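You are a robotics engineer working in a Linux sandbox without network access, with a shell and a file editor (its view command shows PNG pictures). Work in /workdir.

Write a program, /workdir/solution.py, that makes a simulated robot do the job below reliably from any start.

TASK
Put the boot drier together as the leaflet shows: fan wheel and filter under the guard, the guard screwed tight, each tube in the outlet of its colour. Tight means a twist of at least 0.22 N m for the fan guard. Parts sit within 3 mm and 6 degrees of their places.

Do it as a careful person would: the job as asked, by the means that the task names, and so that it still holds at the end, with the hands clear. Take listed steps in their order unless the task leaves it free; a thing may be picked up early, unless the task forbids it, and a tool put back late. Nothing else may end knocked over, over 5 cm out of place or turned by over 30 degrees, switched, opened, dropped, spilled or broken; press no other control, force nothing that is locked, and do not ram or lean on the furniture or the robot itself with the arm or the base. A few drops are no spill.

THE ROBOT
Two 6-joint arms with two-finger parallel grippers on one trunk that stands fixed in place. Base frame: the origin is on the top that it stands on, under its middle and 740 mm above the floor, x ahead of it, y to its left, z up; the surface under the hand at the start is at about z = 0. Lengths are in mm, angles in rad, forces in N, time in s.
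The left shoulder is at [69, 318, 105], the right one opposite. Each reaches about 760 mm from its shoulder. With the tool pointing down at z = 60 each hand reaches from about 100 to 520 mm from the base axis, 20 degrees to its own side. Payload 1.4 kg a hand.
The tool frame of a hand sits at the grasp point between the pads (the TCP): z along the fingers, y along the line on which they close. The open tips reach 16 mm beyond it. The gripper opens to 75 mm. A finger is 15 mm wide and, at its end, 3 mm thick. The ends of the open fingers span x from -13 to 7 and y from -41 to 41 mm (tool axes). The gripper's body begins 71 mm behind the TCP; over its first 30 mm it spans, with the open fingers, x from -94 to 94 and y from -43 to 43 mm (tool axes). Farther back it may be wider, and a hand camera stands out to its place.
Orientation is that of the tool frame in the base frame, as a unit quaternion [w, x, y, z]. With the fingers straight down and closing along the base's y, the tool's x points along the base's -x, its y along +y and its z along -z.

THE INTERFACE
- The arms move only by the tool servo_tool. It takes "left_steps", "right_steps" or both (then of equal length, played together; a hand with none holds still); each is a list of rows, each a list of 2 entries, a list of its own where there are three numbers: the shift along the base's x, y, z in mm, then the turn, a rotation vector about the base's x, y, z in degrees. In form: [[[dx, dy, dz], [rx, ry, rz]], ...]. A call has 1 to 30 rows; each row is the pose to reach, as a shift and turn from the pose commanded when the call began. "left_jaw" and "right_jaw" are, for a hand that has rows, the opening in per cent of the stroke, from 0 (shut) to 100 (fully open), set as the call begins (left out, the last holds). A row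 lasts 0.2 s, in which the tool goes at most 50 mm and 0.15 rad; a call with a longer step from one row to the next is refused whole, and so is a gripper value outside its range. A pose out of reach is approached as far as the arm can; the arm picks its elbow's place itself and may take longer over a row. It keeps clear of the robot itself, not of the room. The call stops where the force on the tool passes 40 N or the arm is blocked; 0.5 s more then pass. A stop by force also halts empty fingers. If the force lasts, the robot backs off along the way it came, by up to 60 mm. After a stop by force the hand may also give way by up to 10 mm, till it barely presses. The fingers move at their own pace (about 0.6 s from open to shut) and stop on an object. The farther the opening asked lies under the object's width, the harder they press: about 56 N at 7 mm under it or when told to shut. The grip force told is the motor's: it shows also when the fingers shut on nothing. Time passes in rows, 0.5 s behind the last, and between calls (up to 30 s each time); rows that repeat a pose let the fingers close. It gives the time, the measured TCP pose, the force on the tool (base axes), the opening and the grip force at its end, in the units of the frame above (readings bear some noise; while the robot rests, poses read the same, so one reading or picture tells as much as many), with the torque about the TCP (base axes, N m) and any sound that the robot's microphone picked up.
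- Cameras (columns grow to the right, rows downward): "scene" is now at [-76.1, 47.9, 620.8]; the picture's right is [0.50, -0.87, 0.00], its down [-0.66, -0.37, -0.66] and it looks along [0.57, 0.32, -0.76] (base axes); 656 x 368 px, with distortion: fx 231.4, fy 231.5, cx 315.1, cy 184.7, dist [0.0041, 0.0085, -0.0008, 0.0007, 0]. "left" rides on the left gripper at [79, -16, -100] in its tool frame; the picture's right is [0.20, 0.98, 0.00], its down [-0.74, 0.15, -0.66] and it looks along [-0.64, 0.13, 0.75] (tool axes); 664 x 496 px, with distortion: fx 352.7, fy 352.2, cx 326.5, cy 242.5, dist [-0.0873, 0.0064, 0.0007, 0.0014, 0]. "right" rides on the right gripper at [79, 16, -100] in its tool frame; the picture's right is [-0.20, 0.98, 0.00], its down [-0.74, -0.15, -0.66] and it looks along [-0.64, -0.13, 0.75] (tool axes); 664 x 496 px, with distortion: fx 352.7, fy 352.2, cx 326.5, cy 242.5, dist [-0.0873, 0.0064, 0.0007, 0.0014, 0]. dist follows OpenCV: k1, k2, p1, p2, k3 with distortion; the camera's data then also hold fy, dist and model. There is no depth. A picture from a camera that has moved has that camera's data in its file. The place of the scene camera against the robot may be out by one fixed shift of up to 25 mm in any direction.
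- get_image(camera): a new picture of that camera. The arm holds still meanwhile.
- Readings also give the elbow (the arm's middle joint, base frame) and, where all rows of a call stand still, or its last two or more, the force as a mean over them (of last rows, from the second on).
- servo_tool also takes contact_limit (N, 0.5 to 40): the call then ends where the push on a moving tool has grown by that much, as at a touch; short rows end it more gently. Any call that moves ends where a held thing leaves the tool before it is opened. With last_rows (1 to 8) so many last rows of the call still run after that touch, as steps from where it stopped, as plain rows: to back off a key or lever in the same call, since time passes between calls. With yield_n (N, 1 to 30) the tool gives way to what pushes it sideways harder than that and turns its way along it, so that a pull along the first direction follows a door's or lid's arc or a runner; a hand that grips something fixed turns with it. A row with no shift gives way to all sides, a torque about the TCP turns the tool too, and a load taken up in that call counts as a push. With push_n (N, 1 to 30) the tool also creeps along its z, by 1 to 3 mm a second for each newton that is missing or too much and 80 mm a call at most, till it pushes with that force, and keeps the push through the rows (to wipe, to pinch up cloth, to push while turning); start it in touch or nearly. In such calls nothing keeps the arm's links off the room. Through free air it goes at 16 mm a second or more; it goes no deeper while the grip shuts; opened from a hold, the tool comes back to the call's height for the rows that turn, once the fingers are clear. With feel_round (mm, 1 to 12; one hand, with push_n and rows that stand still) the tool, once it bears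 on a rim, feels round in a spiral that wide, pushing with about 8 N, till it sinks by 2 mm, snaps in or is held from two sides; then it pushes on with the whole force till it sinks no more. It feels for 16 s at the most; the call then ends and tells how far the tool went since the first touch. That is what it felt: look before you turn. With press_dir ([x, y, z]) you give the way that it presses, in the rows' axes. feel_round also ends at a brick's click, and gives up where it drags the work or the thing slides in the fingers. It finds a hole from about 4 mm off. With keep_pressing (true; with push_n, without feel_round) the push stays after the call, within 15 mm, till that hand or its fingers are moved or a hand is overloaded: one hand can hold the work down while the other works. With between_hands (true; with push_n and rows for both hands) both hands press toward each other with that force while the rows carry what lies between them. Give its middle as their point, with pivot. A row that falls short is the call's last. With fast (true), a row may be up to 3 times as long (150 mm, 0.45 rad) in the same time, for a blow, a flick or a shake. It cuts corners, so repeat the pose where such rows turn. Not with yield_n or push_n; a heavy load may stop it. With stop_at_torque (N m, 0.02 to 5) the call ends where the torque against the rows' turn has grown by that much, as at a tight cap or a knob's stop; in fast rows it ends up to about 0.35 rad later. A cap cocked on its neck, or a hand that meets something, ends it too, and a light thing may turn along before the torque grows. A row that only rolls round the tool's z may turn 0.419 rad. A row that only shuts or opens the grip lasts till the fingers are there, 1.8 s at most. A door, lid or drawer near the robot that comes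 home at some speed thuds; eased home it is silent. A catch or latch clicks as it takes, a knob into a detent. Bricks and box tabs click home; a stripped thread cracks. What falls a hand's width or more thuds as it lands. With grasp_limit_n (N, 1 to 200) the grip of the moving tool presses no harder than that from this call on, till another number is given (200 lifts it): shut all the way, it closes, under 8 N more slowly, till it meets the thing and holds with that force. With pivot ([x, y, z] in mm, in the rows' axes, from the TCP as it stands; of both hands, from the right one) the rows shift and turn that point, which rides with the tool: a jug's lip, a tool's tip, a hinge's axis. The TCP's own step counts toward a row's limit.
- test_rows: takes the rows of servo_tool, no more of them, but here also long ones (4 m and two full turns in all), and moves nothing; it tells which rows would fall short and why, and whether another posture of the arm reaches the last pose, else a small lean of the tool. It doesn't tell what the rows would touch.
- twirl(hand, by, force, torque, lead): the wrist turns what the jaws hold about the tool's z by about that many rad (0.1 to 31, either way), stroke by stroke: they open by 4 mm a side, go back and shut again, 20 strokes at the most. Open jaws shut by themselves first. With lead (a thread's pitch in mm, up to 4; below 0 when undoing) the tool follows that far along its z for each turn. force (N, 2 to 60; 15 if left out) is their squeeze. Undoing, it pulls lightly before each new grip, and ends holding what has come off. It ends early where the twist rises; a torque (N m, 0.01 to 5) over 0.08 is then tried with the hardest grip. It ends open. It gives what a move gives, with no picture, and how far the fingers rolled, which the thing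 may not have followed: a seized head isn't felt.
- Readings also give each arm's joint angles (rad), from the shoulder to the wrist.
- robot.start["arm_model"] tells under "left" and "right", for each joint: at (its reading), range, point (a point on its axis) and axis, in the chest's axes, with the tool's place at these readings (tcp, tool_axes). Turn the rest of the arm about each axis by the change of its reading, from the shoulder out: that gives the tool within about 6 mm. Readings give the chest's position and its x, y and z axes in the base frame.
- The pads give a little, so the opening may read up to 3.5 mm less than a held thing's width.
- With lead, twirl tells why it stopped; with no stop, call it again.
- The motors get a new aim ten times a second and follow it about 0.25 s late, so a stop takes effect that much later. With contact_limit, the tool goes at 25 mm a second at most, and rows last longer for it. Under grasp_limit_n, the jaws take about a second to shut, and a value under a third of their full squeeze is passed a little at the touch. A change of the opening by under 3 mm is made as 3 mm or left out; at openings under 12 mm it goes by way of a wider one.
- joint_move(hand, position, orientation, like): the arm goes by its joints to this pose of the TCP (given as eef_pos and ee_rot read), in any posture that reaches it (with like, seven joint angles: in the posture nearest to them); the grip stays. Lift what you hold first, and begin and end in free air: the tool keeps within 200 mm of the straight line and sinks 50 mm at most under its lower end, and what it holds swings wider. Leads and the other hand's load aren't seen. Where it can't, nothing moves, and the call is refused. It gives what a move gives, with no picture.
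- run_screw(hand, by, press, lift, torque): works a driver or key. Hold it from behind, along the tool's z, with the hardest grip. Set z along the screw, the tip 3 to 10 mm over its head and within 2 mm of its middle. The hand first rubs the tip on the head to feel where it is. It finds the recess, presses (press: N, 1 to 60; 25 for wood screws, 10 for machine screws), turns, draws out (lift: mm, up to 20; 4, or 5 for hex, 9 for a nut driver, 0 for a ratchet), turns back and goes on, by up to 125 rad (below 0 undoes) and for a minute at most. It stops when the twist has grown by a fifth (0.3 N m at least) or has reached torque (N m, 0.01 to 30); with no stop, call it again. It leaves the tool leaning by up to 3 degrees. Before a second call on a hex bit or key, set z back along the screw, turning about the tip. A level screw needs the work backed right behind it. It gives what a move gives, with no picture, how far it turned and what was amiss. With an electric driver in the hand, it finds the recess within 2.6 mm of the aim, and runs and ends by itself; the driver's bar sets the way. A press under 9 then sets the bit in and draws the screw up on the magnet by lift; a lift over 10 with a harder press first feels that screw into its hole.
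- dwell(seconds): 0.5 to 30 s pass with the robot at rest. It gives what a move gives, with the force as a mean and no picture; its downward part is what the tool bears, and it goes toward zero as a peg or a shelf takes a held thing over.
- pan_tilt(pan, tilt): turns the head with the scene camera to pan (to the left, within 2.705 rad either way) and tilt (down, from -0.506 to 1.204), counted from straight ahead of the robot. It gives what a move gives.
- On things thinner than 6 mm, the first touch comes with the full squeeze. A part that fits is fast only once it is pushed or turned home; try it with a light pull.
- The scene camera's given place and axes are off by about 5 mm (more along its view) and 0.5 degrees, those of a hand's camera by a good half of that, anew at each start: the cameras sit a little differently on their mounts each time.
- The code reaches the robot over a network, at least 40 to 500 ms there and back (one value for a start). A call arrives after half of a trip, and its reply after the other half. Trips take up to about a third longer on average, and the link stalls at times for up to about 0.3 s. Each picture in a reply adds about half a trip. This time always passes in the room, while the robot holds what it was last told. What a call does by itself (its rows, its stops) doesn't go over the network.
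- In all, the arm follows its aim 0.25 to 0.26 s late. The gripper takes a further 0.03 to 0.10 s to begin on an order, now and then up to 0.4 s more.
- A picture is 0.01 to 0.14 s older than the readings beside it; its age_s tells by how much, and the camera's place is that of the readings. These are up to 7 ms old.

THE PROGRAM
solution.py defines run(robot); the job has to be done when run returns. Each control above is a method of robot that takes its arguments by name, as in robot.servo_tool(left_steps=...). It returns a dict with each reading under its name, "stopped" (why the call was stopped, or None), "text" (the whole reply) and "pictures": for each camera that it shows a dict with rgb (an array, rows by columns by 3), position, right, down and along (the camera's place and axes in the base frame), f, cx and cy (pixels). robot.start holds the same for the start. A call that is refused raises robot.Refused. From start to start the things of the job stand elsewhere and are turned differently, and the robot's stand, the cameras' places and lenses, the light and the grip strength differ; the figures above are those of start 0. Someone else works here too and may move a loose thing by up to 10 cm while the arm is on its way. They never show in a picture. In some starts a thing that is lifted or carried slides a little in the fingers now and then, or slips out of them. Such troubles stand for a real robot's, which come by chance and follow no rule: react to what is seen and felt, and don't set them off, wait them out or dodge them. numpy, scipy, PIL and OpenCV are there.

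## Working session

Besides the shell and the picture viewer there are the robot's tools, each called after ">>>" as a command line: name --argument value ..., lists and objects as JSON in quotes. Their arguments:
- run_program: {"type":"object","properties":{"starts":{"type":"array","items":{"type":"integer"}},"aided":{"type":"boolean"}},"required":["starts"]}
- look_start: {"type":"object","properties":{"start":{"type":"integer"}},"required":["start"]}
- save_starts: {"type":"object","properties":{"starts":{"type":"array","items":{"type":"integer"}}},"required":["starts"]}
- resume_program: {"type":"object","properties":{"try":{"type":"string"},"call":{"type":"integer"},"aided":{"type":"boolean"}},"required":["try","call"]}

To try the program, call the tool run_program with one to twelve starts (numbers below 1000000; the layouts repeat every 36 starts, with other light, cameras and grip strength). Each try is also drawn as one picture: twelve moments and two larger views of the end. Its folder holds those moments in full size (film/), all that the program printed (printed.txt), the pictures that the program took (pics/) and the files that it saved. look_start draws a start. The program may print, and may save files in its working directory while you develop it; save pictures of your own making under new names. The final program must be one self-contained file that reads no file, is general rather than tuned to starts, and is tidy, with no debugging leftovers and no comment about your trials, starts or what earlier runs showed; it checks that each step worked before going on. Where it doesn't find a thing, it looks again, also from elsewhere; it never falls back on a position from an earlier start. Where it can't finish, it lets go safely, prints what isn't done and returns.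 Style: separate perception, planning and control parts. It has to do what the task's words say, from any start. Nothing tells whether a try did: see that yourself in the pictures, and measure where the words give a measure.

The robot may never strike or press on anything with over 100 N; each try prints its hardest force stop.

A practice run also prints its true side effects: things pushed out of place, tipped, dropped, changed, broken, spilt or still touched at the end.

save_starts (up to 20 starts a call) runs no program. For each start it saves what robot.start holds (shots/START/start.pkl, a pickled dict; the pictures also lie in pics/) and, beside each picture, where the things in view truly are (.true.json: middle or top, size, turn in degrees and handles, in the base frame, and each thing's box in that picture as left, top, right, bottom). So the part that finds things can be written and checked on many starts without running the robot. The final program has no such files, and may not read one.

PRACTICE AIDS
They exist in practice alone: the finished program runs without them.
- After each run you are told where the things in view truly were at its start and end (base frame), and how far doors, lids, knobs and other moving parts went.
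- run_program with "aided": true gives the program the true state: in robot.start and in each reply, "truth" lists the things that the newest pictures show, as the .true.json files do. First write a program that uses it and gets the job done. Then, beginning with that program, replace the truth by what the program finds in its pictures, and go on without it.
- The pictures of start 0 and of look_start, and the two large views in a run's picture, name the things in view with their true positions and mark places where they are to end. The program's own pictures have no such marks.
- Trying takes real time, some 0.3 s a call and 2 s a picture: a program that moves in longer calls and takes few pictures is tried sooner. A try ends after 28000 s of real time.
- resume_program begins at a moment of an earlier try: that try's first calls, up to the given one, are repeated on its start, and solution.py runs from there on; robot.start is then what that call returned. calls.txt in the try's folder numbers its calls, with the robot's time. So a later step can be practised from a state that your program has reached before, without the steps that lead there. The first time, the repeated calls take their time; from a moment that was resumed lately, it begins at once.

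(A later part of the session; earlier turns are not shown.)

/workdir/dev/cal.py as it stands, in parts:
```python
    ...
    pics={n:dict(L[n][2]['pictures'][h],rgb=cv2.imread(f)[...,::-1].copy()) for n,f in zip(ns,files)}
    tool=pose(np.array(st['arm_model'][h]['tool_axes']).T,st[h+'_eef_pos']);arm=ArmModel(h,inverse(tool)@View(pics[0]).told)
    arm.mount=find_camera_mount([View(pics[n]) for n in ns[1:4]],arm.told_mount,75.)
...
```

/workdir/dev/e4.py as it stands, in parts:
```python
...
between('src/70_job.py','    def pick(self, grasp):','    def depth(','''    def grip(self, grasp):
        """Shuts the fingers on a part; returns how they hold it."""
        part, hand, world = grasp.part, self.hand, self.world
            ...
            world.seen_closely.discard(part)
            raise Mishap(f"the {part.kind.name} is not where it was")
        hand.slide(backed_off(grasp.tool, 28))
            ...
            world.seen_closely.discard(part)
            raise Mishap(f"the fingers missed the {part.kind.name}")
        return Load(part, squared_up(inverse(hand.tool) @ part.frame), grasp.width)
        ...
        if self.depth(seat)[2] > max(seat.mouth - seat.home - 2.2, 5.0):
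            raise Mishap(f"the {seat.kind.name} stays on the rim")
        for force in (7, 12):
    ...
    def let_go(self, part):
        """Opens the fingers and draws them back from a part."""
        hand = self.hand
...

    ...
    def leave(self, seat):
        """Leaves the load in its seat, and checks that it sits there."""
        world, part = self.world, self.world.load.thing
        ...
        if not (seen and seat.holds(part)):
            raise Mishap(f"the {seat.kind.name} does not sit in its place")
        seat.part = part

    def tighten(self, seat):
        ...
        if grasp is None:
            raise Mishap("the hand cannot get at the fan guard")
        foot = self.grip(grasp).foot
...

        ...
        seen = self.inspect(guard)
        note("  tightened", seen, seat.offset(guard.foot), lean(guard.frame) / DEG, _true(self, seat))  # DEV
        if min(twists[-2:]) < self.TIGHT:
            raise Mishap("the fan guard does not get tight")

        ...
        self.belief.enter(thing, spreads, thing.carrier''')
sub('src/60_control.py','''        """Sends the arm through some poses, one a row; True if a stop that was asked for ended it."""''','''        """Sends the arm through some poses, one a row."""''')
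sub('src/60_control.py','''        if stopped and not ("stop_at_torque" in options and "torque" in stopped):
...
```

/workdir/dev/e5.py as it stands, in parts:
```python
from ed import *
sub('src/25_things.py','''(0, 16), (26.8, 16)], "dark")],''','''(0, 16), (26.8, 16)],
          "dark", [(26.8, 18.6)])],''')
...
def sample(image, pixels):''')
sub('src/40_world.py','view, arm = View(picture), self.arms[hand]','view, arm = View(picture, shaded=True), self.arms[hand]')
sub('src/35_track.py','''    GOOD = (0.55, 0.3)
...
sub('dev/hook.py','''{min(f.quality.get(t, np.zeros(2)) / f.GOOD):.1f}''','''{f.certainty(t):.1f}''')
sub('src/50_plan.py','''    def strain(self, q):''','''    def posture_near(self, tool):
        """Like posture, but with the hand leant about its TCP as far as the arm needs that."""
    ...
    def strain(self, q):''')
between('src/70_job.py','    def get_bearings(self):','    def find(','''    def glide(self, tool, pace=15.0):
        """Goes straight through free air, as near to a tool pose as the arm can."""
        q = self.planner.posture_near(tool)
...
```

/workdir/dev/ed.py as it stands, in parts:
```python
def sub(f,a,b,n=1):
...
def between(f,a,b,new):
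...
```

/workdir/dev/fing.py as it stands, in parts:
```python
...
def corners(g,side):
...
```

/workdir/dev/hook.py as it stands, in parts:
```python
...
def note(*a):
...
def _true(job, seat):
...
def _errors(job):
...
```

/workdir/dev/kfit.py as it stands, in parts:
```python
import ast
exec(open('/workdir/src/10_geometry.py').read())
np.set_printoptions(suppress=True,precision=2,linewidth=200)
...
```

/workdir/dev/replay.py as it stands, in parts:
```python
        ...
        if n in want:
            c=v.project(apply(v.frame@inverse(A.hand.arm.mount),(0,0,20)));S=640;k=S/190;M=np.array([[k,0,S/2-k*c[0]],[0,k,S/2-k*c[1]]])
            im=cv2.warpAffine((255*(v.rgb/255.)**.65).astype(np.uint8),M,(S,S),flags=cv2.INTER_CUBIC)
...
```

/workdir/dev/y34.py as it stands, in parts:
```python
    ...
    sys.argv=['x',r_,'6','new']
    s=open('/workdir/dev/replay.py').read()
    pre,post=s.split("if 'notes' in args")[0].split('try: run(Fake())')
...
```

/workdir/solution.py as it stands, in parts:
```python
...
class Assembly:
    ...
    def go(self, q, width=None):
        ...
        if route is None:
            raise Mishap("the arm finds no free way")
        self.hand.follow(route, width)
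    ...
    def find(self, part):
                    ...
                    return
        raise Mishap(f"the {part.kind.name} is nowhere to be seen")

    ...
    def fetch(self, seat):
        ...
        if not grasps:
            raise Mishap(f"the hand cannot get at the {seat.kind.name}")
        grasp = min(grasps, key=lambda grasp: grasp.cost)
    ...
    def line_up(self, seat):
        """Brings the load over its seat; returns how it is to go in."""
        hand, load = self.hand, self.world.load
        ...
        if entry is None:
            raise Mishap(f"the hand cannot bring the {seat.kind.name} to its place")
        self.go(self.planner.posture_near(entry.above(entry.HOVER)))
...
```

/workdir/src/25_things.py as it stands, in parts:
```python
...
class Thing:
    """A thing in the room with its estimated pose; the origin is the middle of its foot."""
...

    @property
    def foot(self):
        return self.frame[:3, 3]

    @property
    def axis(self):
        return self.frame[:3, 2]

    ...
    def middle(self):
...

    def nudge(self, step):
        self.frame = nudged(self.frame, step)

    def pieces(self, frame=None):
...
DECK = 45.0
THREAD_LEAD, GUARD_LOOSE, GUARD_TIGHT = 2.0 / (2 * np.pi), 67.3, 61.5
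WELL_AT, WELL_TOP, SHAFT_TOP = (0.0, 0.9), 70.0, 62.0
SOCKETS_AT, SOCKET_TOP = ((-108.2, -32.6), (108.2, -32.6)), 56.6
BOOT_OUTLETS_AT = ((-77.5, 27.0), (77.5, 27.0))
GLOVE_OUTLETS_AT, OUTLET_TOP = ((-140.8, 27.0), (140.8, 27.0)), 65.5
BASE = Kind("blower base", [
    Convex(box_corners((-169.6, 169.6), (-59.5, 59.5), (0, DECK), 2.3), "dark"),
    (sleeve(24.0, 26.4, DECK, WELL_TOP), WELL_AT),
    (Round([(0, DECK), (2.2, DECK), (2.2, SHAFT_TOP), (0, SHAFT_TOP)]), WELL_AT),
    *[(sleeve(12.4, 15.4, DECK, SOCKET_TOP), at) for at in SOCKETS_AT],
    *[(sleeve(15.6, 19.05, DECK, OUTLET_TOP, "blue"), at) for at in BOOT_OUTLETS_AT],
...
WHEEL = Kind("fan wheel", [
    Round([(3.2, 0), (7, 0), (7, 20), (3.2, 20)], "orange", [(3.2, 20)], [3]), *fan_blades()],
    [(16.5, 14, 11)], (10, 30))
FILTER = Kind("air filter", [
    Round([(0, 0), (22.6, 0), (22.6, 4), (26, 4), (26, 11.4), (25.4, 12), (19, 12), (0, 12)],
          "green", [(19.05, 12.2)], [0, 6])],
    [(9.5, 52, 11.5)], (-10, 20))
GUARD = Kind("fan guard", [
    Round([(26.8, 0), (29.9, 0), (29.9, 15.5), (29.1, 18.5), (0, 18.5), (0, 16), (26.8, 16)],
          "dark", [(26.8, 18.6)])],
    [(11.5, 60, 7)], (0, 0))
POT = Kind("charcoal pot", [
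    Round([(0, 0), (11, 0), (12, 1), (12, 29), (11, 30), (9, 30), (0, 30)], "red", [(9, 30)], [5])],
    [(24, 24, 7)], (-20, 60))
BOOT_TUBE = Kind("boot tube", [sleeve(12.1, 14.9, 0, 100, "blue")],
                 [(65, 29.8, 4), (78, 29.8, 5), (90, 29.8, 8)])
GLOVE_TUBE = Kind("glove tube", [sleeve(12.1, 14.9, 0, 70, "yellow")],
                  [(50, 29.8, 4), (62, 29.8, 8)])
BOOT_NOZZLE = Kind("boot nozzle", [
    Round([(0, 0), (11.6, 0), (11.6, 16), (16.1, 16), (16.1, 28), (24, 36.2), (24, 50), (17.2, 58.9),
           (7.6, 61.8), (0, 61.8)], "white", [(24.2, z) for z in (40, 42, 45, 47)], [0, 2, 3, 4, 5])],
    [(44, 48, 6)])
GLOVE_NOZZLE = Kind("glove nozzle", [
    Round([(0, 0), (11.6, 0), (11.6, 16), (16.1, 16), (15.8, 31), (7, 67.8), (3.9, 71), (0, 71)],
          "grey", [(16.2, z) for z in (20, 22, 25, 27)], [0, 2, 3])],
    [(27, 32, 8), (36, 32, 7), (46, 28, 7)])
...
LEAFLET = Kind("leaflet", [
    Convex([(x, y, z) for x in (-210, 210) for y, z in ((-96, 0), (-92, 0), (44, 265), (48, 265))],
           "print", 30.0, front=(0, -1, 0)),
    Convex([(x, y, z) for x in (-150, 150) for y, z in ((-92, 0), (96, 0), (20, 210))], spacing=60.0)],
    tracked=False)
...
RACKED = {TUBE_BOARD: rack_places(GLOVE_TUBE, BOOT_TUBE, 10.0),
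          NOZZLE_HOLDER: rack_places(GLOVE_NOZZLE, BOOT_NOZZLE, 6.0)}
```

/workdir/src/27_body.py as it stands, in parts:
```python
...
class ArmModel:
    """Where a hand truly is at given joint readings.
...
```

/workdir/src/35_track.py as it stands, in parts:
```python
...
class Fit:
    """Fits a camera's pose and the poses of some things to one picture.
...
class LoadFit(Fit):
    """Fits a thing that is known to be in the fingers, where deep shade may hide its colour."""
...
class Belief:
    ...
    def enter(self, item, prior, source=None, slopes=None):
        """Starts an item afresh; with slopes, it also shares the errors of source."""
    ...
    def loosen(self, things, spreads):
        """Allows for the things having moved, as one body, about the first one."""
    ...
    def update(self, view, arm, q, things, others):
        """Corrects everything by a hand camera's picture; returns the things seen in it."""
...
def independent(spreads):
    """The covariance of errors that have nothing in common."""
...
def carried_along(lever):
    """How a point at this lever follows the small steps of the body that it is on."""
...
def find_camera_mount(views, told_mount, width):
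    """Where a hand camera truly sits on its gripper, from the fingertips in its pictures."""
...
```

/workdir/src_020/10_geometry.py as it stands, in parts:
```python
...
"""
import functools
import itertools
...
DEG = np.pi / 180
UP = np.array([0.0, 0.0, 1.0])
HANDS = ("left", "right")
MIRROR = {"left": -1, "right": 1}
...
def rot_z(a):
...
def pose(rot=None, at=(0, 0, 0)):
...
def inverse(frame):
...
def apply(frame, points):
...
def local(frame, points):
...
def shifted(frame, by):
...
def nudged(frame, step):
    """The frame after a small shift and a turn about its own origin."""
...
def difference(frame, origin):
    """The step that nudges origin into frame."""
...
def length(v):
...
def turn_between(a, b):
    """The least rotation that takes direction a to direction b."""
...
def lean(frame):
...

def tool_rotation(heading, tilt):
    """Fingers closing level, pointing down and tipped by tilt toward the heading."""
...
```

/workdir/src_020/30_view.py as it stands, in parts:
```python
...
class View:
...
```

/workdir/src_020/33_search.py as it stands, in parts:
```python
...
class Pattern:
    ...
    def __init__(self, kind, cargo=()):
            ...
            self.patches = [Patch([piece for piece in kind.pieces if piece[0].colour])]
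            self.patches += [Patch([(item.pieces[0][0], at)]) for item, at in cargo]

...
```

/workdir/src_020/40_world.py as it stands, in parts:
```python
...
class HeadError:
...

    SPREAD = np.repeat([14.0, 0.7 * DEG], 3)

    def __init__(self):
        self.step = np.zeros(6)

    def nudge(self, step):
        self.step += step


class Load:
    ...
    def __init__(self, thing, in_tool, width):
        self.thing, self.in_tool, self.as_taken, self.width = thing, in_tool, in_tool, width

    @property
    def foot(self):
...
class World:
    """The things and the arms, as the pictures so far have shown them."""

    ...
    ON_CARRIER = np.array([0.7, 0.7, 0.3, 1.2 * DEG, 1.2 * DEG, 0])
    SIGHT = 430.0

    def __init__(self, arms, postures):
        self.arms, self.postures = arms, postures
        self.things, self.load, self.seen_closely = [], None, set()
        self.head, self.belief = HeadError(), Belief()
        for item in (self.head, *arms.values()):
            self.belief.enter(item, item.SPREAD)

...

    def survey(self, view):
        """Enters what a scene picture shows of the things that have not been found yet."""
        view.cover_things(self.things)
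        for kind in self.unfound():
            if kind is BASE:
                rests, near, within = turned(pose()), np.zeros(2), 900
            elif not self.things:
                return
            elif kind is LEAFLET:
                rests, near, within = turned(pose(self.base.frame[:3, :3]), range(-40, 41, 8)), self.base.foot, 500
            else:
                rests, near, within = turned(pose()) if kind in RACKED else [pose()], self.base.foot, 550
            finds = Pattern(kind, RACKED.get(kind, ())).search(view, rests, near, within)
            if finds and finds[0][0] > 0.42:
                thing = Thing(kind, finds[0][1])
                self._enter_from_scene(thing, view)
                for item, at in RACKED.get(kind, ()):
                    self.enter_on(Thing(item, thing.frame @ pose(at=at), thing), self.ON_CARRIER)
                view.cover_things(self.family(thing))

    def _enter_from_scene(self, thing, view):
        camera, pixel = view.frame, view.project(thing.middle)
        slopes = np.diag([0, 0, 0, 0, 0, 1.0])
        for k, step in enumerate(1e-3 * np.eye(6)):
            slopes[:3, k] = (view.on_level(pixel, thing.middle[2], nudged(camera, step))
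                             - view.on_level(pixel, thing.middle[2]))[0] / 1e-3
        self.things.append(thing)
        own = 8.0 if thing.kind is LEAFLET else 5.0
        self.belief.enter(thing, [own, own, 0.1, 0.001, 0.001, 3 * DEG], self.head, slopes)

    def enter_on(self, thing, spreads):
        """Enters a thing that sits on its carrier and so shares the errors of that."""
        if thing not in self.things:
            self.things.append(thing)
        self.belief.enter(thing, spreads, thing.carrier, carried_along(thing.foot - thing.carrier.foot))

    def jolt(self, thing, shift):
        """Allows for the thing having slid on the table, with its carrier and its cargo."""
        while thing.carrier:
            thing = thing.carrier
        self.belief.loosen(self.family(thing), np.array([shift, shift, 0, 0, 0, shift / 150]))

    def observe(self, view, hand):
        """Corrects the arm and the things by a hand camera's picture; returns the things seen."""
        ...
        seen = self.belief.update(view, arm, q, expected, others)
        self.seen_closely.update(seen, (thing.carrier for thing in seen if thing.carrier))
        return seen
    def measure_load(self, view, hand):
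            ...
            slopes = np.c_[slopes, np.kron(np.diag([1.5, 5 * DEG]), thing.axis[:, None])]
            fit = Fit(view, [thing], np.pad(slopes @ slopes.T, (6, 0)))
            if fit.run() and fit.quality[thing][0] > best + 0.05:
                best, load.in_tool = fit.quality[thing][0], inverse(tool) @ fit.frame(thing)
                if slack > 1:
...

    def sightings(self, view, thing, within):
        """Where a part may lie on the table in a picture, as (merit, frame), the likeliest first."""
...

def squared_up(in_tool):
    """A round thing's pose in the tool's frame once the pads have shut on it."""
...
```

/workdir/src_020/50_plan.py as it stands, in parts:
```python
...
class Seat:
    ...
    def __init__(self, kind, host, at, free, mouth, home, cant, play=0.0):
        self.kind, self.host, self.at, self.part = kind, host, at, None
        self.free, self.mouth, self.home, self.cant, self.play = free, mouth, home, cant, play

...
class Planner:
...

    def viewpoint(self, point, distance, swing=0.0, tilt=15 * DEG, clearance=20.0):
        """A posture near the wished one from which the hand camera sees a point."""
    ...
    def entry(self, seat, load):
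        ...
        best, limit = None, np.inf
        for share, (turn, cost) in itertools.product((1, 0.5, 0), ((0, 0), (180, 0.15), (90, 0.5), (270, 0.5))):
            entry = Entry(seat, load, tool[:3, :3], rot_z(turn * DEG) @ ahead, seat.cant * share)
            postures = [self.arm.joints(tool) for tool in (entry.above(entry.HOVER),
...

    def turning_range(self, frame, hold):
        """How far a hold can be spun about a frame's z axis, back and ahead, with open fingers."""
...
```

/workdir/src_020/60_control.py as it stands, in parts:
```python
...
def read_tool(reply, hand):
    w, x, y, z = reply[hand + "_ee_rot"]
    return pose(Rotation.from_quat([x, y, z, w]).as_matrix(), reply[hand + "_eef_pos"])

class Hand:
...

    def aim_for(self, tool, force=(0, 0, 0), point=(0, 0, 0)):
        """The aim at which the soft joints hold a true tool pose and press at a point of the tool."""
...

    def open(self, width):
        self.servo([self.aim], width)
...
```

```bash
cd /workdir/dev && cat > t.py <<'E'
from ed import *
f='src/40_world.py'
sub(f,'''    SPREAD = np.repeat([14.0, 0.7 * DEG], 3)

    def __init__(self):
        self.step = np.zeros(6)
''','''    def __init__(self):
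        self.step = np.zeros(6)

    @staticmethod
    def prior():
        return independent(np.repeat([14.0, 0.7 * DEG], 3))
''')
sub(f,'self.belief.enter(item, item.SPREAD)','self.belief.enter(item, item.prior())')
sub(f,'self.things, self.load, self.seen_closely = [], None, set()','''self.things, self.load = [], None
        self.seen_closely, self.missed = set(), set()''')
between(f,'    def survey(self, view):','    def observe','''    def survey(self, view):
        """Enters what a scene picture shows of the things that have not been found yet."""
        view.cover_things(self.things)
        for kind in self.unfound():
            rests, near, within = turned(pose()), np.zeros(2), 900
            if kind is not BASE:
                if not self.things:
                    return
                near, within = self.base.foot, 550
            if kind is LEAFLET:
                rests = turned(pose(self.base.frame[:3, :3]), range(-24, 25, 8))
            elif kind.grips:
                rests = [pose()]
            finds = Pattern(kind, RACKED.get(kind, ())).search(view, rests, near, within)
            if finds and finds[0][0] > 0.42:
                thing = Thing(kind, finds[0][1])
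                self._enter_from_scene(thing, view)
                for item, at in RACKED.get(kind, ()):
                    self.enter_on(Thing(item, thing.frame @ pose(at=at), thing), self.ON_CARRIER)
                view.cover_things(self.family(thing))

    def _enter_from_scene(self, thing, view):
        camera, pixel = view.frame, view.project(thing.middle)
        slopes = np.diag([0, 0, 0, 0, 0, 1.0])
        for k, step in enumerate(1e-3 * np.eye(6)):
            slopes[:3, k] = (view.on_level(pixel, thing.middle[2], nudged(camera, step))
                             - view.on_level(pixel, thing.middle[2]))[0] / 1e-3
        self.things.append(thing)
        own = 8.0 if thing.kind is LEAFLET else 5.0
        self.belief.enter(thing, independent([own, own, 0.1, 0, 0, 3 * DEG]), self.head, slopes)

    def resurvey(self, view, carrier):
        """Follows the base or a rack, with all that is on it, to where a scene picture shows it."""
        family = self.family(carrier)
        pattern = Pattern(carrier.kind,
                          [(part.kind, local(carrier.frame, part.foot)) for part in family[1:]])
        rests = turned(pose(carrier.frame[:3, :3]), range(-40, 41, 10))
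        for merit, frame in pattern.search(view, rests, carrier.foot, 160)[:1]:
            note("  resurvey", merit, pattern.merit(view, carrier.frame[None])[0], frame[:3, 3] - carrier.foot)  # DEV
            if merit > pattern.merit(view, carrier.frame[None])[0] + 0.2:
                move = frame @ inverse(carrier.frame)
                for thing in family:
                    thing.frame = move @ thing.frame
        self.jolt(carrier, 8.0)

    def enter_on(self, thing, spreads):
        """Enters a thing that sits on its carrier and so shares the errors of that."""
        if thing not in self.things:
            self.things.append(thing)
        self.belief.enter(thing, independent(spreads), thing.carrier,
                          carried_along(thing.foot - thing.carrier.foot))

    def enter_loose(self, thing):
        self.things.append(thing)
        self.belief.enter(thing, independent(self.LOOSE))

    def jolt(self, thing, shift):
        """Allows for the thing having slid on the table, with its carrier and its cargo."""
        self.belief.loosen(self.family(thing.root), np.array([shift, shift, 0, 0, 0, shift / 150]))

''')
sub(f,'''    SIGHT = 430.0''','''    LOOSE = np.array([3, 3, 0.5, 1.5 * DEG, 1.5 * DEG, 6 * DEG])
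    ASKEW = np.array([8, 8, 8, 15 * DEG, 15 * DEG, 15 * DEG])
    SIGHT = 430.0''')
sub(f,'''        self.seen_closely.update(seen,''','''        self.missed = set(expected) - set(seen)
        self.seen_closely.update(seen,''')
sub(f,'''            fit = Fit(view, [thing], np.pad(slopes @ slopes.T, (6, 0)))
            if fit.run() and fit.quality[thing][0] > best + 0.05:
                best, load.in_tool = fit.quality[thing][0], inverse(tool) @ fit.frame(thing)''','''            fit = LoadFit(view, [thing], np.pad(slopes @ slopes.T, (6, 0)))
            if fit.support > best + 0.05:
                best, load.in_tool = fit.support, inverse(tool) @ fit.frame(thing)''')
between(f,'    def sightings(self','def squared_up','''    def _supports(self):
        return [thing for thing in self.things if thing.kind is BASE or thing.kind in RACKED]

    def level_under(self, point):
        """The height of the table, deck or rack under a point."""
        slabs = [thing.pieces()[0] for thing in self._supports()]
        return max((slab.corners[:, 2].max() for slab, frame in slabs
                    if slab.distance(local(frame, (*point[:2], 5))) < 0), default=0.0)

    def sightings(self, view, part):
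        """Where a picture may show a forgotten part, as frames, the likeliest first."""
        if part.kind.colour != "dark":
            view.cover_things(thing for thing in self.things if thing.kind is part.kind)
        for solid, frame in self.base.pieces():
            if solid.colour == part.kind.colour:
                view.cover(apply(frame, solid.corners), 2)
        pattern, finds = Pattern(part.kind), []
        areas = [(self.level_under(thing.foot), thing.foot, thing.kind.radius)
                 for thing in self._supports()] + [(0.0, self.base.foot, 650)]
        for rest, (level, near, within) in itertools.product(part.kind.rests, areas):
            rests = turned(shifted(rest, level * UP), range(0, 360, 10 if lying(rest) else 360))
            finds += [(merit, frame) for merit, frame in pattern.search(view, rests, near, within)
                      if merit > 0.3 and self.level_under(Thing(part.kind, frame).middle) == level]
        return [frame for _, frame in sorted(finds, key=lambda find: -find[0])]

    def seek(self, view, part):
        """Enters a forgotten part again if a hand camera's picture shows it."""
        others = [piece for thing in self.things for piece in thing.pieces()]
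        fits = []
        for frame in [part.frame] + self.sightings(view, part)[:6]:
            for spreads, handicap in ((self.LOOSE, 0.0), (self.ASKEW, 0.12)):
                guess = Thing(part.kind, frame)
                fit = Fit(view, [guess], np.pad(independent(spreads), (6, 0)), others)
                edges, colour = fit.quality[guess]
                if edges - handicap > 0.55 and colour > 0.4:
                    fits.append((edges - handicap + colour / 2, fit.frame(guess)))
                note("    guess", frame[:3, 3], frame[:3, 2], fit.quality[guess].round(2).tolist())  # DEV
        if fits:
            part.frame = max(fits, key=lambda entry: entry[0])[1]
            self.enter_loose(part)
        return bool(fits)


''')
sub('src/25_things.py','''    def nudge(self, step):
        self.frame = nudged''','''    @property
    def root(self):
        """What stands on the table and carries this thing, or the thing itself."""
        return self.carrier.root if self.carrier else self

    def nudge(self, step):
        self.frame = nudged''')
sub('src/10_geometry.py','def tool_rotation(','''def lying(frame):
    return abs(frame[2, 2]) < 0.9


def tool_rotation(''')
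sub('src/33_search.py','''            self.patches += [Patch([(item''','''        self.patches += [Patch([(item''')

f='src/50_plan.py'
sub(f,'''        self.kind, self.host, self.at, self.part = kind, host, at, None
''','''        self.kind, self.host, self.at = kind, host, at
        self.part, self.misses = None, 0
''')
sub(f,'''        for share, (turn, cost) in itertools.product((1, 0.5, 0), ((0, 0), (180, 0.15), (90, 0.5), (270, 0.5))):
''','''        ways = zip(np.roll((0, 180, 90, 270), -seat.misses), (0, 0.15, 0.5, 0.5))
        for share, (turn, cost) in itertools.product((1, 0.5, 0), ways):
''')
sub(f,'''    def turning_range(''','''    def resting_places(self, part, spots):
        """The frames in which the part can lie free on the table at some spots, upright first."""
        others = [piece for thing in self.world.things if thing is not part
                  for piece in thing.pieces()]
        free = [spot for spot in spots if all(solid.distance(local(frame, spot + 5 * UP))
                                              > part.kind.extent + 12 for solid, frame in others)]
        for rest, spot in itertools.product(sorted(part.kind.rests, key=lean), free):
            for frame in turned(rest, range(0, 360, 30 if lying(rest) else 360)):
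                yield shifted(frame, (spot - Thing(part.kind, frame).middle) * (1, 1, 0))

    def set_down(self, load, frame):
        """The tool pose that sets the load down at a frame, or None."""
        return self.easiest_spin(frame, inverse(load.in_tool), 20, load.width + 10, 50, least=-3.0)[1]

    def turning_range(''')

f='src/60_control.py'
sub(f,'''    def open(self, width):''','''    def relax(self):
        """Stops pressing on whatever the hand touches."""
        self.steer(self.read, 6)

    def open(self, width):''')
E
python t.py; cat > ../src/70_job.py <<'E'

# ======================================================================================
# Skills: moving about, looking for things and handling them
# ======================================================================================


class Scout:
    """Moves the working arm through free air and looks for things."""

    DRAWN_IN, LEANING_OUT = (-0.25, 1.3, 1.3, 0, 0), (0.25, 0.7, 1.4, 0, 0)
    BASE_VIEWS = ((0, 290, 0, 15), (-60, 260, 35, 15), (60, 260, -35, 15),
                  (0, 230, 0, 35), (90, 190, 25, 5), (-90, 190, -25, 5))

    def __init__(self, robot):
        self.robot, start = robot, robot.start
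        arms = {}
        for name in HANDS:
            tool = pose(np.array(start["arm_model"][name]["tool_axes"]).T, start[name + "_eef_pos"])
            arms[name] = ArmModel(name, inverse(tool) @ View(start["pictures"][name]).told)
        hands = {name: Hand(robot, arms[name]) for name in HANDS}
        self.world = World(arms, {name: hands[name].q for name in HANDS})
        self.first_view = view = self.world.scene_view(start["pictures"]["scene"])
        finds = Pattern(BASE).search(view, turned(pose()), np.zeros(2), 900)
        self.middle = finds[0][1][:3, 3] if finds else view.on_level(view.centre, 0)[0]
        name = min(HANDS, key=lambda name: length(self.middle - arm_foot(name)))
        self.hand, self.planner = hands[name], Planner(self.world, name)

    def picture(self, camera):
        return self.robot.get_image(camera=camera)["pictures"][camera]

    def view(self):
        return self.world.hand_view(self.picture(self.hand.name), self.hand.name, self.hand.width)

    def look(self):
        """Takes a picture with the hand camera; returns the things that show where they should."""
        view, load = self.view(), self.world.load
        if load:
            if self.hand.empty:
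                raise Mishap(f"the {load.thing.kind.name} has slipped out")
            load.measured = self.world.measure_load(view, self.hand.name)
        return self.world.observe(view, self.hand.name)

    def reach(self, q, width=None):
        """Goes to a posture, if there is one and a free way to it."""
        hand = self.hand
        route = None if q is None else self.planner.route(hand.q, q, max(width or 0, hand.width))
        if route:
            hand.follow(route, None if self.world.load else width)
        return bool(route)

    def go(self, tool, width=None):
        if not self.reach(self.planner.posture_near(tool), width):
            raise Mishap("the arm finds no free way")

    def glide(self, tool, pace=15.0):
        """Goes straight through free air, as near to a tool pose as the arm can."""
        q = self.planner.posture_near(tool)
        if q is not None:
            self.hand.steer(forward(self.hand.name, q), pace)

    def face(self, point, distance, swing=0, tilt=5, clearance=20.0):
        """Turns the hand camera on a point if it can; swing and tilt are wishes in degrees."""
        q = self.planner.viewpoint(point, distance, swing * DEG, tilt * DEG, clearance)
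        return self.reach(q, 75.0)

    def withdraw(self):
        self.reach(np.r_[bearing(self.hand.name, self.middle), self.DRAWN_IN], 75.0)

    def overview(self, earlier=()):
        """A scene view without the arm, from pictures with it swung high to either side."""
        hand, views, inward = self.hand, list(earlier), MIRROR[self.hand.name]
        postures = (np.r_[bearing(hand.name, self.middle) - inward * 0.8, self.DRAWN_IN],
                    np.r_[inward * 1.1, self.LEANING_OUT])
        for q in sorted(postures, key=lambda q: abs(q[0] - hand.q[0])):
            if self.planner.clearance(q, 75.0, self.world.load) > 20:
                self.reach(q, 75.0)
            self.world.postures[hand.name] = hand.q
            views.insert(0, self.world.scene_view(self.picture("scene")))
        return merged(views)

    def get_bearings(self):
        """Finds the things, and the errors of the arm and its camera."""
        world, hand, views = self.world, self.hand, []
        self.glide(shifted(hand.tool, (340 - hand.tool[2, 3]) * UP), 25)
        world.survey(self.overview([self.first_view]))
        if world.unfound():
            world.survey(self.overview())
        if not world.things:
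            raise Mishap("the blower base is nowhere to be seen")
        for along, distance, swing, tilt in self.BASE_VIEWS:
            if self.face(apply(world.base.frame, (along, -20, DECK)), distance, swing, tilt):
                picture = self.picture(hand.name)
                views.append(View(picture))
                if len(views) in (1, 3):
                    hand.arm.mount = find_camera_mount(views, hand.arm.told_mount, hand.width)
                world.observe(world.hand_view(picture, hand.name, hand.width), hand.name)
                if world.unfound():
                    world.survey(world.scene_view(self.picture("scene")))
        note("  bearings", _errors(self))  # DEV
        if world.base not in world.seen_closely:
            self.relocate(world.base)
            raise Mishap("the hand camera does not find the blower base")

    def inspect(self, part, right=lambda part: True):
        """Looks at a part from one side after another till a picture shows that it is right."""
        seen = False
        for swing in (0, 45, -45):
            if self.face(part.middle, 185, swing, clearance=12) and part in self.look():
                seen = True
                if right(part):
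                    return True
        if not seen:
            self.world.seen_closely.discard(part)
        return False

    def relocate(self, carrier):
        """Looks whether the base or a rack has been moved."""
        self.world.resurvey(self.overview(), carrier)
        for distance in (290, 230):
            if self.face(carrier.middle, distance, tilt=15):
                self.look()

    def find(self, part):
        """Looks for a part: where it should be, then where its carrier is, then all round."""
        world = self.world
        if part in world.things and self.face(part.middle, 220, tilt=15) and part in self.look():
            return
        if part.carrier:
            world.jolt(part, 6.0)
            if self.inspect(part):
                return
            self.relocate(part.root)
            if self.inspect(part):
                return
        world.forget(part)
        for spot in self._search_spots(part):
            if self.face(spot, 270):
                for frame in world.sightings(self.view(), part)[:1]:
                    if self.face(Thing(part.kind, frame).middle, 190):
                        if world.seek(self.view(), part) and self.inspect(part):
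                            note("  found", part.foot, part.axis)  # DEV
                            return
                        world.forget(part)
        raise Mishap(f"the {part.kind.name} is nowhere to be seen")

    def _search_spots(self, part):
        yield part.middle * (1, 1, 0)
        for frame in self.world.sightings(self.overview(), part)[:3]:
            yield Thing(part.kind, frame).middle
        yield from self.world.base.foot + 190 * compass(np.arange(6) * np.pi / 3)


class Fitter(Scout):
    """Takes parts up, puts them into their seats and turns them."""

    TIGHT = 0.55  # N m, with room for the friction in the reading

    def fetch(self, parts, seat):
        """Takes up the one of some parts that is easiest to bring to the seat."""
        world = self.world
        for part in parts:
            if part not in world.things or part not in world.seen_closely:
                self.find(part)
        grasps = [grasp for grasp in (self.planner.grasp(part, seat) for part in parts) if grasp]
        if not grasps:
            world.seen_closely.difference_update(parts)
            raise Mishap(f"the hand cannot get at the {seat.kind.name}")
        grasp = min(grasps, key=lambda grasp: grasp.cost)
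        note("==", seat.kind.name, "cost", grasp.cost, "tilt", 180 - lean(grasp.in_part) / DEG, "h", grasp.in_part[2, 3])  # DEV
        self.pick(grasp)

    def grip(self, grasp):
        """Shuts the fingers on a part; returns how they hold it."""
        part, hand, world = grasp.part, self.hand, self.world
        self.go(backed_off(grasp.tool, 40), opening_for(grasp.width))
        world.jolt(part, 1.5)
        if part not in self.look():
            world.seen_closely.discard(part)
            raise Mishap(f"the {part.kind.name} is not where it was")
        self.glide(backed_off(grasp.tool, 28))
        hand.slide(grasp.tool, contact_limit=20)
        self.look()
        hand.settle(grasp.tool, (1.0, 1.2, 1.3))
        hand.shut(40)
        if abs(hand.width - grasp.width + 1.5) > 4:
            world.seen_closely.discard(part)
            raise Mishap(f"the fingers missed the {part.kind.name}")
        return Load(part, squared_up(inverse(hand.tool) @ part.frame), grasp.width)

    def pick(self, grasp):
        self.world.load, lift = self.grip(grasp), free_lift(grasp.part)
        self.world.forget(grasp.part)
        self.hand.slide(shifted(self.hand.tool, UP * lift), pace=6)
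        self.look()

    def let_go(self, part):
        """Opens the fingers and draws them back from a part."""
        hand = self.hand
        if part.kind is WHEEL:
            hand.open(hand.width + 6)
            self.glide(shifted(hand.tool, 20 * UP), 8)
        else:
            hand.open(hand.width + 15)
            self.glide(backed_off(hand.tool, 30), 8)

    def put_down(self, frames):
        """Sets the load down on the table, at the first of some frames that the arm can."""
        world, part = self.world, self.world.load.thing
        for frame in frames:
            tool = self.planner.set_down(world.load, frame)
            if tool is not None and self.reach(self.planner.posture(shifted(tool, 20 * UP))):
                self.hand.slide(tool, pace=3)
                world.load, part.frame = None, frame
                world.enter_loose(part)
                world.seen_closely.discard(part)
                self.let_go(part)
                return
        raise Mishap(f"there is no room to put the {part.kind.name} down")

    def depth(self, seat):
        """How far the load's foot is above its home."""
        return seat.offset(apply(self.hand.tool, self.world.load.foot))[2]

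    def line_up(self, seat):
        """Brings the load over its seat; returns how it is to go in."""
        hand, world, load = self.hand, self.world, self.world.load
        entry = self.planner.entry(seat, load)
        if entry is None:
            load.measured = False
            raise Mishap(f"the hand cannot bring the {seat.kind.name} to its place")
        self.go(entry.above(entry.HOVER))
        drier = set(world.family(world.base))
        for _ in range(3):
            before = entry.above(4)
            if not drier & set(self.look()) and drier & world.missed:
                self.relocate(world.base)
                raise Mishap("the blower base is not where it was")
            hand.settle(entry.above(4), (2, 1, 2) if entry.cant else (0.7, 0.7, 1.5), load.foot)
            if length(difference(entry.above(4), before)[:3]) < 2.5:
                break
        note("  entry", entry.cant / DEG, entry.way @ hand.tool[:3, :3], self.depth(seat))  # DEV
        return entry

    def insert(self, seat):
        """Puts the load into its seat and presses it home."""
        hand, entered = self.hand, seat.mouth - seat.home - 2.2
        entry = self.line_up(seat)
        foot = self.world.load.foot
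        hand.bear(entry.sweep(), foot)
        note("  sw", self.depth(seat))  # DEV
        if self.depth(seat) > entered:
            hand.stir(5)
            note("  STIRRED", self.depth(seat), _true(self, seat))  # DEV
        if self.depth(seat) > max(entered, 5.0):
            seat.misses += 1
            raise Mishap(f"the {seat.kind.name} stays on the rim")
        for force in (7, 12):
            hand.bear(entry.press(seat.home + self.depth(seat), force), foot)
            note("  pr", self.depth(seat), _true(self, seat))  # DEV
            if self.depth(seat) < 2.5:
                return
            hand.stir(3)

    def leave(self, seat):
        """Leaves the load in its seat, and checks that it sits there."""
        world, part = self.world, self.world.load.thing
        world.load, seat.part = None, part
        part.frame, part.carrier = seat.frame(seat.home), seat.host
        world.jolt(seat.host, 1.5)
        world.enter_on(part, [0.8, 0.8, 2.0, 2 * DEG, 2 * DEG, 0])
        self.let_go(part)
        if not self.inspect(part, seat.holds):
            note("  misplaced", seat.offset(part.foot), lean(part.frame) / DEG, _true(self, seat))  # DEV
            seat.misses += 1
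            raise Mishap(f"the {seat.kind.name} does not sit in its place")
        note("  placed", seat.offset(part.foot), lean(part.frame) / DEG, _true(self, seat))  # DEV

    def screw(self, seat, most, sense=1):
        """Turns the guard in, or with sense -1 out, by up to most, with new grips between.

        Returns whether it has ended because the twist stayed up.
        """
        hand, guard = self.hand, seat.part
        grasp = self.planner.grasp(guard, seat)
        if grasp is None:
            raise Mishap("the hand cannot get at the fan guard")
        foot = self.grip(grasp).foot
        axis = pose(at=guard.foot)
        hold = pose(turn_between(guard.axis, UP)) @ inverse(axis) @ grasp.tool
        last, first = self.planner.turning_range(axis, hold)[::sense]
        lowest = seat.frame(GUARD_TIGHT)[2, 3] - axis[2, 3]
        angle, wound, twists = 0.0, 0.0, [0.0, 0.0]

        def rows(angles, force):
            sunk = shifted(axis, UP * max(-sense * wound * THREAD_LEAD, lowest))
            return [(sunk @ pose(rot_z(a)) @ hold, -force * UP) for a in angles]

        note("  range", last, first)  # DEV
        while min(twists[-2:]) < self.TIGHT and wound < most:
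            step = 0.025 if twists[-1] > 0.35 else 0.14 if seat.wound > 10 else 0.42
            if sense * (angle - last) < step:
                hand.relax()
                hand.open(75.0)
                hand.bear(rows(np.linspace(angle, first, 30), 0), foot)
                hand.shut(40)
                angle = first
            angles = np.linspace(angle, angle - sense * step, int(step / 0.11) + 2)
            hand.bear(rows(angles[1:], 2.5), foot)
            angle, wound, seat.wound = angles[-1], wound + step, seat.wound + sense * step
            guard.frame = seat.frame(max(GUARD_LOOSE - max(seat.wound, 0) * THREAD_LEAD, GUARD_TIGHT))
            twists.append(hand.twist)
        note("  wound", wound, twists[-4:], max(twists[:-8] or [0]))  # DEV
        hand.relax()
        self.world.jolt(guard, 8.0)
        self.world.enter_on(guard, [0.3, 0.3, 2.5, 2 * DEG, 2 * DEG, 0])
        self.let_go(guard)
        return min(twists[-2:]) >= self.TIGHT

    def recover(self):
        """Gets the hand free after a mishap."""
        hand, world = self.hand, self.world
        world.jolt(world.base, 3.0)
        hand.relax()
        if world.load and hand.empty:
            world.load.thing.frame, world.load = hand.tool @ world.load.in_tool, None
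        if not world.load:
            hand.open(hand.width + 10)
        if self.planner.clearance(hand.q, hand.width, world.load) < 10:
            self.glide(shifted(hand.tool, 25 * UP), 6)


# ======================================================================================
# The job
# ======================================================================================


class Assembly:
    """Takes the leaflet's steps in their order, and checks each before the next."""

    TRIES = 7
    PARTS = (WHEEL, FILTER, GUARD, POT, POT, GLOVE_TUBE, GLOVE_TUBE, BOOT_TUBE, BOOT_TUBE,
             GLOVE_NOZZLE, GLOVE_NOZZLE, BOOT_NOZZLE, BOOT_NOZZLE)

    def __init__(self, robot):
        self.fitter = Fitter(robot)
        self.world = self.fitter.world
        self.parts, self.spots, self.filled, self.tight = [], [], [], False

    def persist(self, step, *arguments):
        """Tries a step till it works, freeing the hand after each mishap."""
        for attempt in range(1, self.TRIES + 1):
            try:
                if attempt > 1 and self.world.things:
                    self.fitter.recover()
                return step(*arguments)
            except Mishap:
                if attempt == self.TRIES:
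                    raise

    def take_stock(self):
        """Lists the parts, and the spots of table that will come free."""
        world = self.world
        self.parts = [thing for thing in world.things if thing.kind.grips]
        self.spots = [part.foot * (1, 1, 0) for part in self.parts if not part.carrier]
        self.spots += [(a + b) / 2 for a, b in itertools.combinations(self.spots, 2)]
        for kind in set(self.PARTS):
            missing = self.PARTS.count(kind) - len(world.all_of(kind))
            self.parts += [Thing(kind, world.base.frame) for _ in range(missing)]

    def put_aside(self):
        self.fitter.put_down(self.fitter.planner.resting_places(self.world.load.thing, self.spots))

    def put_in(self, seat):
        fitter, world = self.fitter, self.world
        if world.load and not world.load.measured:
            self.put_aside()
        if not world.load:
            used = [other.part for other in self.filled]
            spare = [part for part in self.parts if part.kind is seat.kind and part not in used]
            fitter.fetch([seat.part] if seat.part else spare, seat)
        fitter.insert(seat)
        fitter.leave(seat)

    def tighten(self, seat):
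        """Screws the guard tight; if it binds early, undoes it and seats it anew."""
        fitter, guard = self.fitter, seat.part

        def down(_):
            return seat.holds(guard) and (seat.wound > 9 or seat.offset(guard.foot)[2] < -3.5)

        if guard not in self.world.seen_closely and not fitter.inspect(guard):
            fitter.relocate(self.world.base)
        if not fitter.screw(seat, 25):
            raise Mishap("the fan guard does not get tight")
        self.tight = fitter.inspect(guard, down)
        note("  tightened", self.tight, seat.offset(guard.foot), lean(guard.frame) / DEG, _true(self, seat))  # DEV
        if not self.tight:
            fitter.screw(seat, seat.wound + 1, -1)
            seat.wound = 0.0
            self.persist(self.put_in, seat)
            raise Mishap("the fan guard was askew on its thread")

    def fill(self, seat):
        self.persist(self.put_in, seat)
        self.filled.append(seat)
        return seat

    def check(self):
        """Looks once more at the parts that carry nothing, and puts back any that has come out."""
        for seat in list(self.filled):
            if seat.kind in (POT, GLOVE_NOZZLE, BOOT_NOZZLE):
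                if not self.persist(self.fitter.inspect, seat.part, seat.holds):
                    note("  recheck", seat.kind.name, seat.offset(seat.part.foot), _true(self, seat))  # DEV
                    self.filled.remove(seat)
                    self.fill(seat)

    def assemble(self):
        self.persist(self.fitter.get_bearings)
        self.take_stock()
        base, rim = self.world.base, WELL_TOP
        self.fill(Seat(WHEEL, base, WELL_AT, rim, SHAFT_TOP, DECK, 0))
        self.fill(Seat(FILTER, base, WELL_AT, rim, rim, rim - 4, 3 * DEG))
        thread = self.fill(Seat(GUARD, base, WELL_AT, rim + 8, rim + 8, GUARD_LOOSE, -3 * DEG))
        self.persist(self.tighten, thread)
        for at in SOCKETS_AT:
            self.fill(Seat(POT, base, at, SOCKET_TOP, SOCKET_TOP, DECK, 8 * DEG))
        tubes = [self.fill(Seat(kind, base, at, OUTLET_TOP, OUTLET_TOP, DECK, 8 * DEG)).part
                 for kind, places in ((GLOVE_TUBE, GLOVE_OUTLETS_AT), (BOOT_TUBE, BOOT_OUTLETS_AT))
                 for at in places]
        for tube in tubes:
            kind, top = GLOVE_NOZZLE if tube.kind is GLOVE_TUBE else BOOT_NOZZLE, tube.kind.height
            self.fill(Seat(kind, tube, (0, 0), top, top, top - 16, 8 * DEG, top / 30))
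        self.check()

    def clear_hand(self):
        if self.world.load:
            self.put_aside()
        self.fitter.withdraw()

    def undone(self):
        left = list(self.PARTS)
        for seat in self.filled:
            left.remove(seat.kind)
        return [kind.name for kind in left] + ([] if self.tight else ["tightening the guard"])

    def run(self):
        try:
            self.assemble()
        except Mishap as mishap:
            print(f"Stopped because {mishap}. Not done: {', '.join(self.undone()) or 'last check'}.")
            if self.world.things:
                with contextlib.suppress(Mishap):
                    self.fitter.recover()
        try:
            self.persist(self.clear_hand)
        except Mishap as mishap:
            print(f"The hand could not be cleared because {mishap}.")


def run(robot):
    Assembly(robot).run()
E
cat > t.py <<'E'
from ed import *
sub('src/10_geometry.py','import functools','import contextlib\nimport functools')
sub('src/50_plan.py','self.part, self.misses = None, 0','self.part, self.misses, self.wound = None, 0, 0.0')
sub('src/50_plan.py','def viewpoint(self, point, distance, swing=0.0, tilt=15 * DEG, clearance=20.0):','def viewpoint(self, point, distance, swing, tilt, clearance):')
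sub('src/40_world.py','''        self.thing, self.in_tool, self.as_taken, self.width = thing, in_tool, in_tool, width
''','''        self.thing, self.in_tool, self.as_taken, self.width = thing, in_tool, in_tool, width
        self.measured = True
''')
sub('src/60_control.py','''    def aim_for(''','''    @property
    def empty(self):
        """Whether the fingers have shut on nothing."""
        return self.width < 5

    def aim_for(''')
sub('dev/replay.py','A.hand.arm.mount','A.fitter.hand.arm.mount')
E
python t.py; cd ..; python build.py; for s in 13 8 25; do python dev/replay.py 020_start$s 60 new notes | grep -v "^[0-9]* servo" | cut -c1-200; done
```

```text
2357 lines
diverged at 26 servo_tool get_image
calls 26 mishaps {}
    cam [-1.  -0.4 -0.8] [ 0.1  0.3 -0.1] blba:1.9 gltu:1.6 gltu:1.4 chpo:1.7
  bearings shift[3.2 4.1] blba[0. 0.]-0 le[-11. -10.]-1 tubo[-0. -3.]-1 noho[-1. -0.]-1
== fan wheel cost 0.50 tilt 20.00 h 26.84
19 pic left
    cam [ 0.3 -0.5 -0.1] [-0.  -0.3  0.1] blba:2.1 fawh:1.7
22 pic left
    cam [ 0.3  0.2 -0.6] [ 0.1 -0.1  0.1] blba:1.9 fawh:1.6
cpu 9.63
calls 61 mishaps {}
  pr 1.78 T[-0.9 -2.9  1.2] 1
56 pic left
    cam [-0.  -0.4  0.2] [ 0.1 -0.   0. ] blba:2.0 chpo:1.6 aifi:1.8
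  placed [0.2 0.3 0.8] 0.25 T[-0.3 -2.5  0.2] 0
== fan guard cost 2.06 tilt 0.00 h 18.50
58 pic left
    cam [ 0.9 -1.2 -0.7] [ 0.5  0.2 -0. ] blba:1.3 chpo:1.8 fagu:1.7
cpu 16.81
calls 61 mishaps {}
  pr 1.31 T[-2.3 -0.4  1.1] 0
56 pic right
    cam [0.5 0.2 0.2] [-0.   0.1 -0. ] blba:1.8 chpo:1.8 fagu:1.9 aifi:1.7
  placed [ 0.4 -0.5  0.2] 0.26 T[-2.4 -0.7  0.1] 0
== fan guard cost 1.74 tilt 0.00 h 18.50
58 pic right
    cam [-0.7  0.3 -1. ] [-0.1 -0.2  0.1] blba:1.6 chpo:1.6 fagu:1.5
cpu 17.27
```

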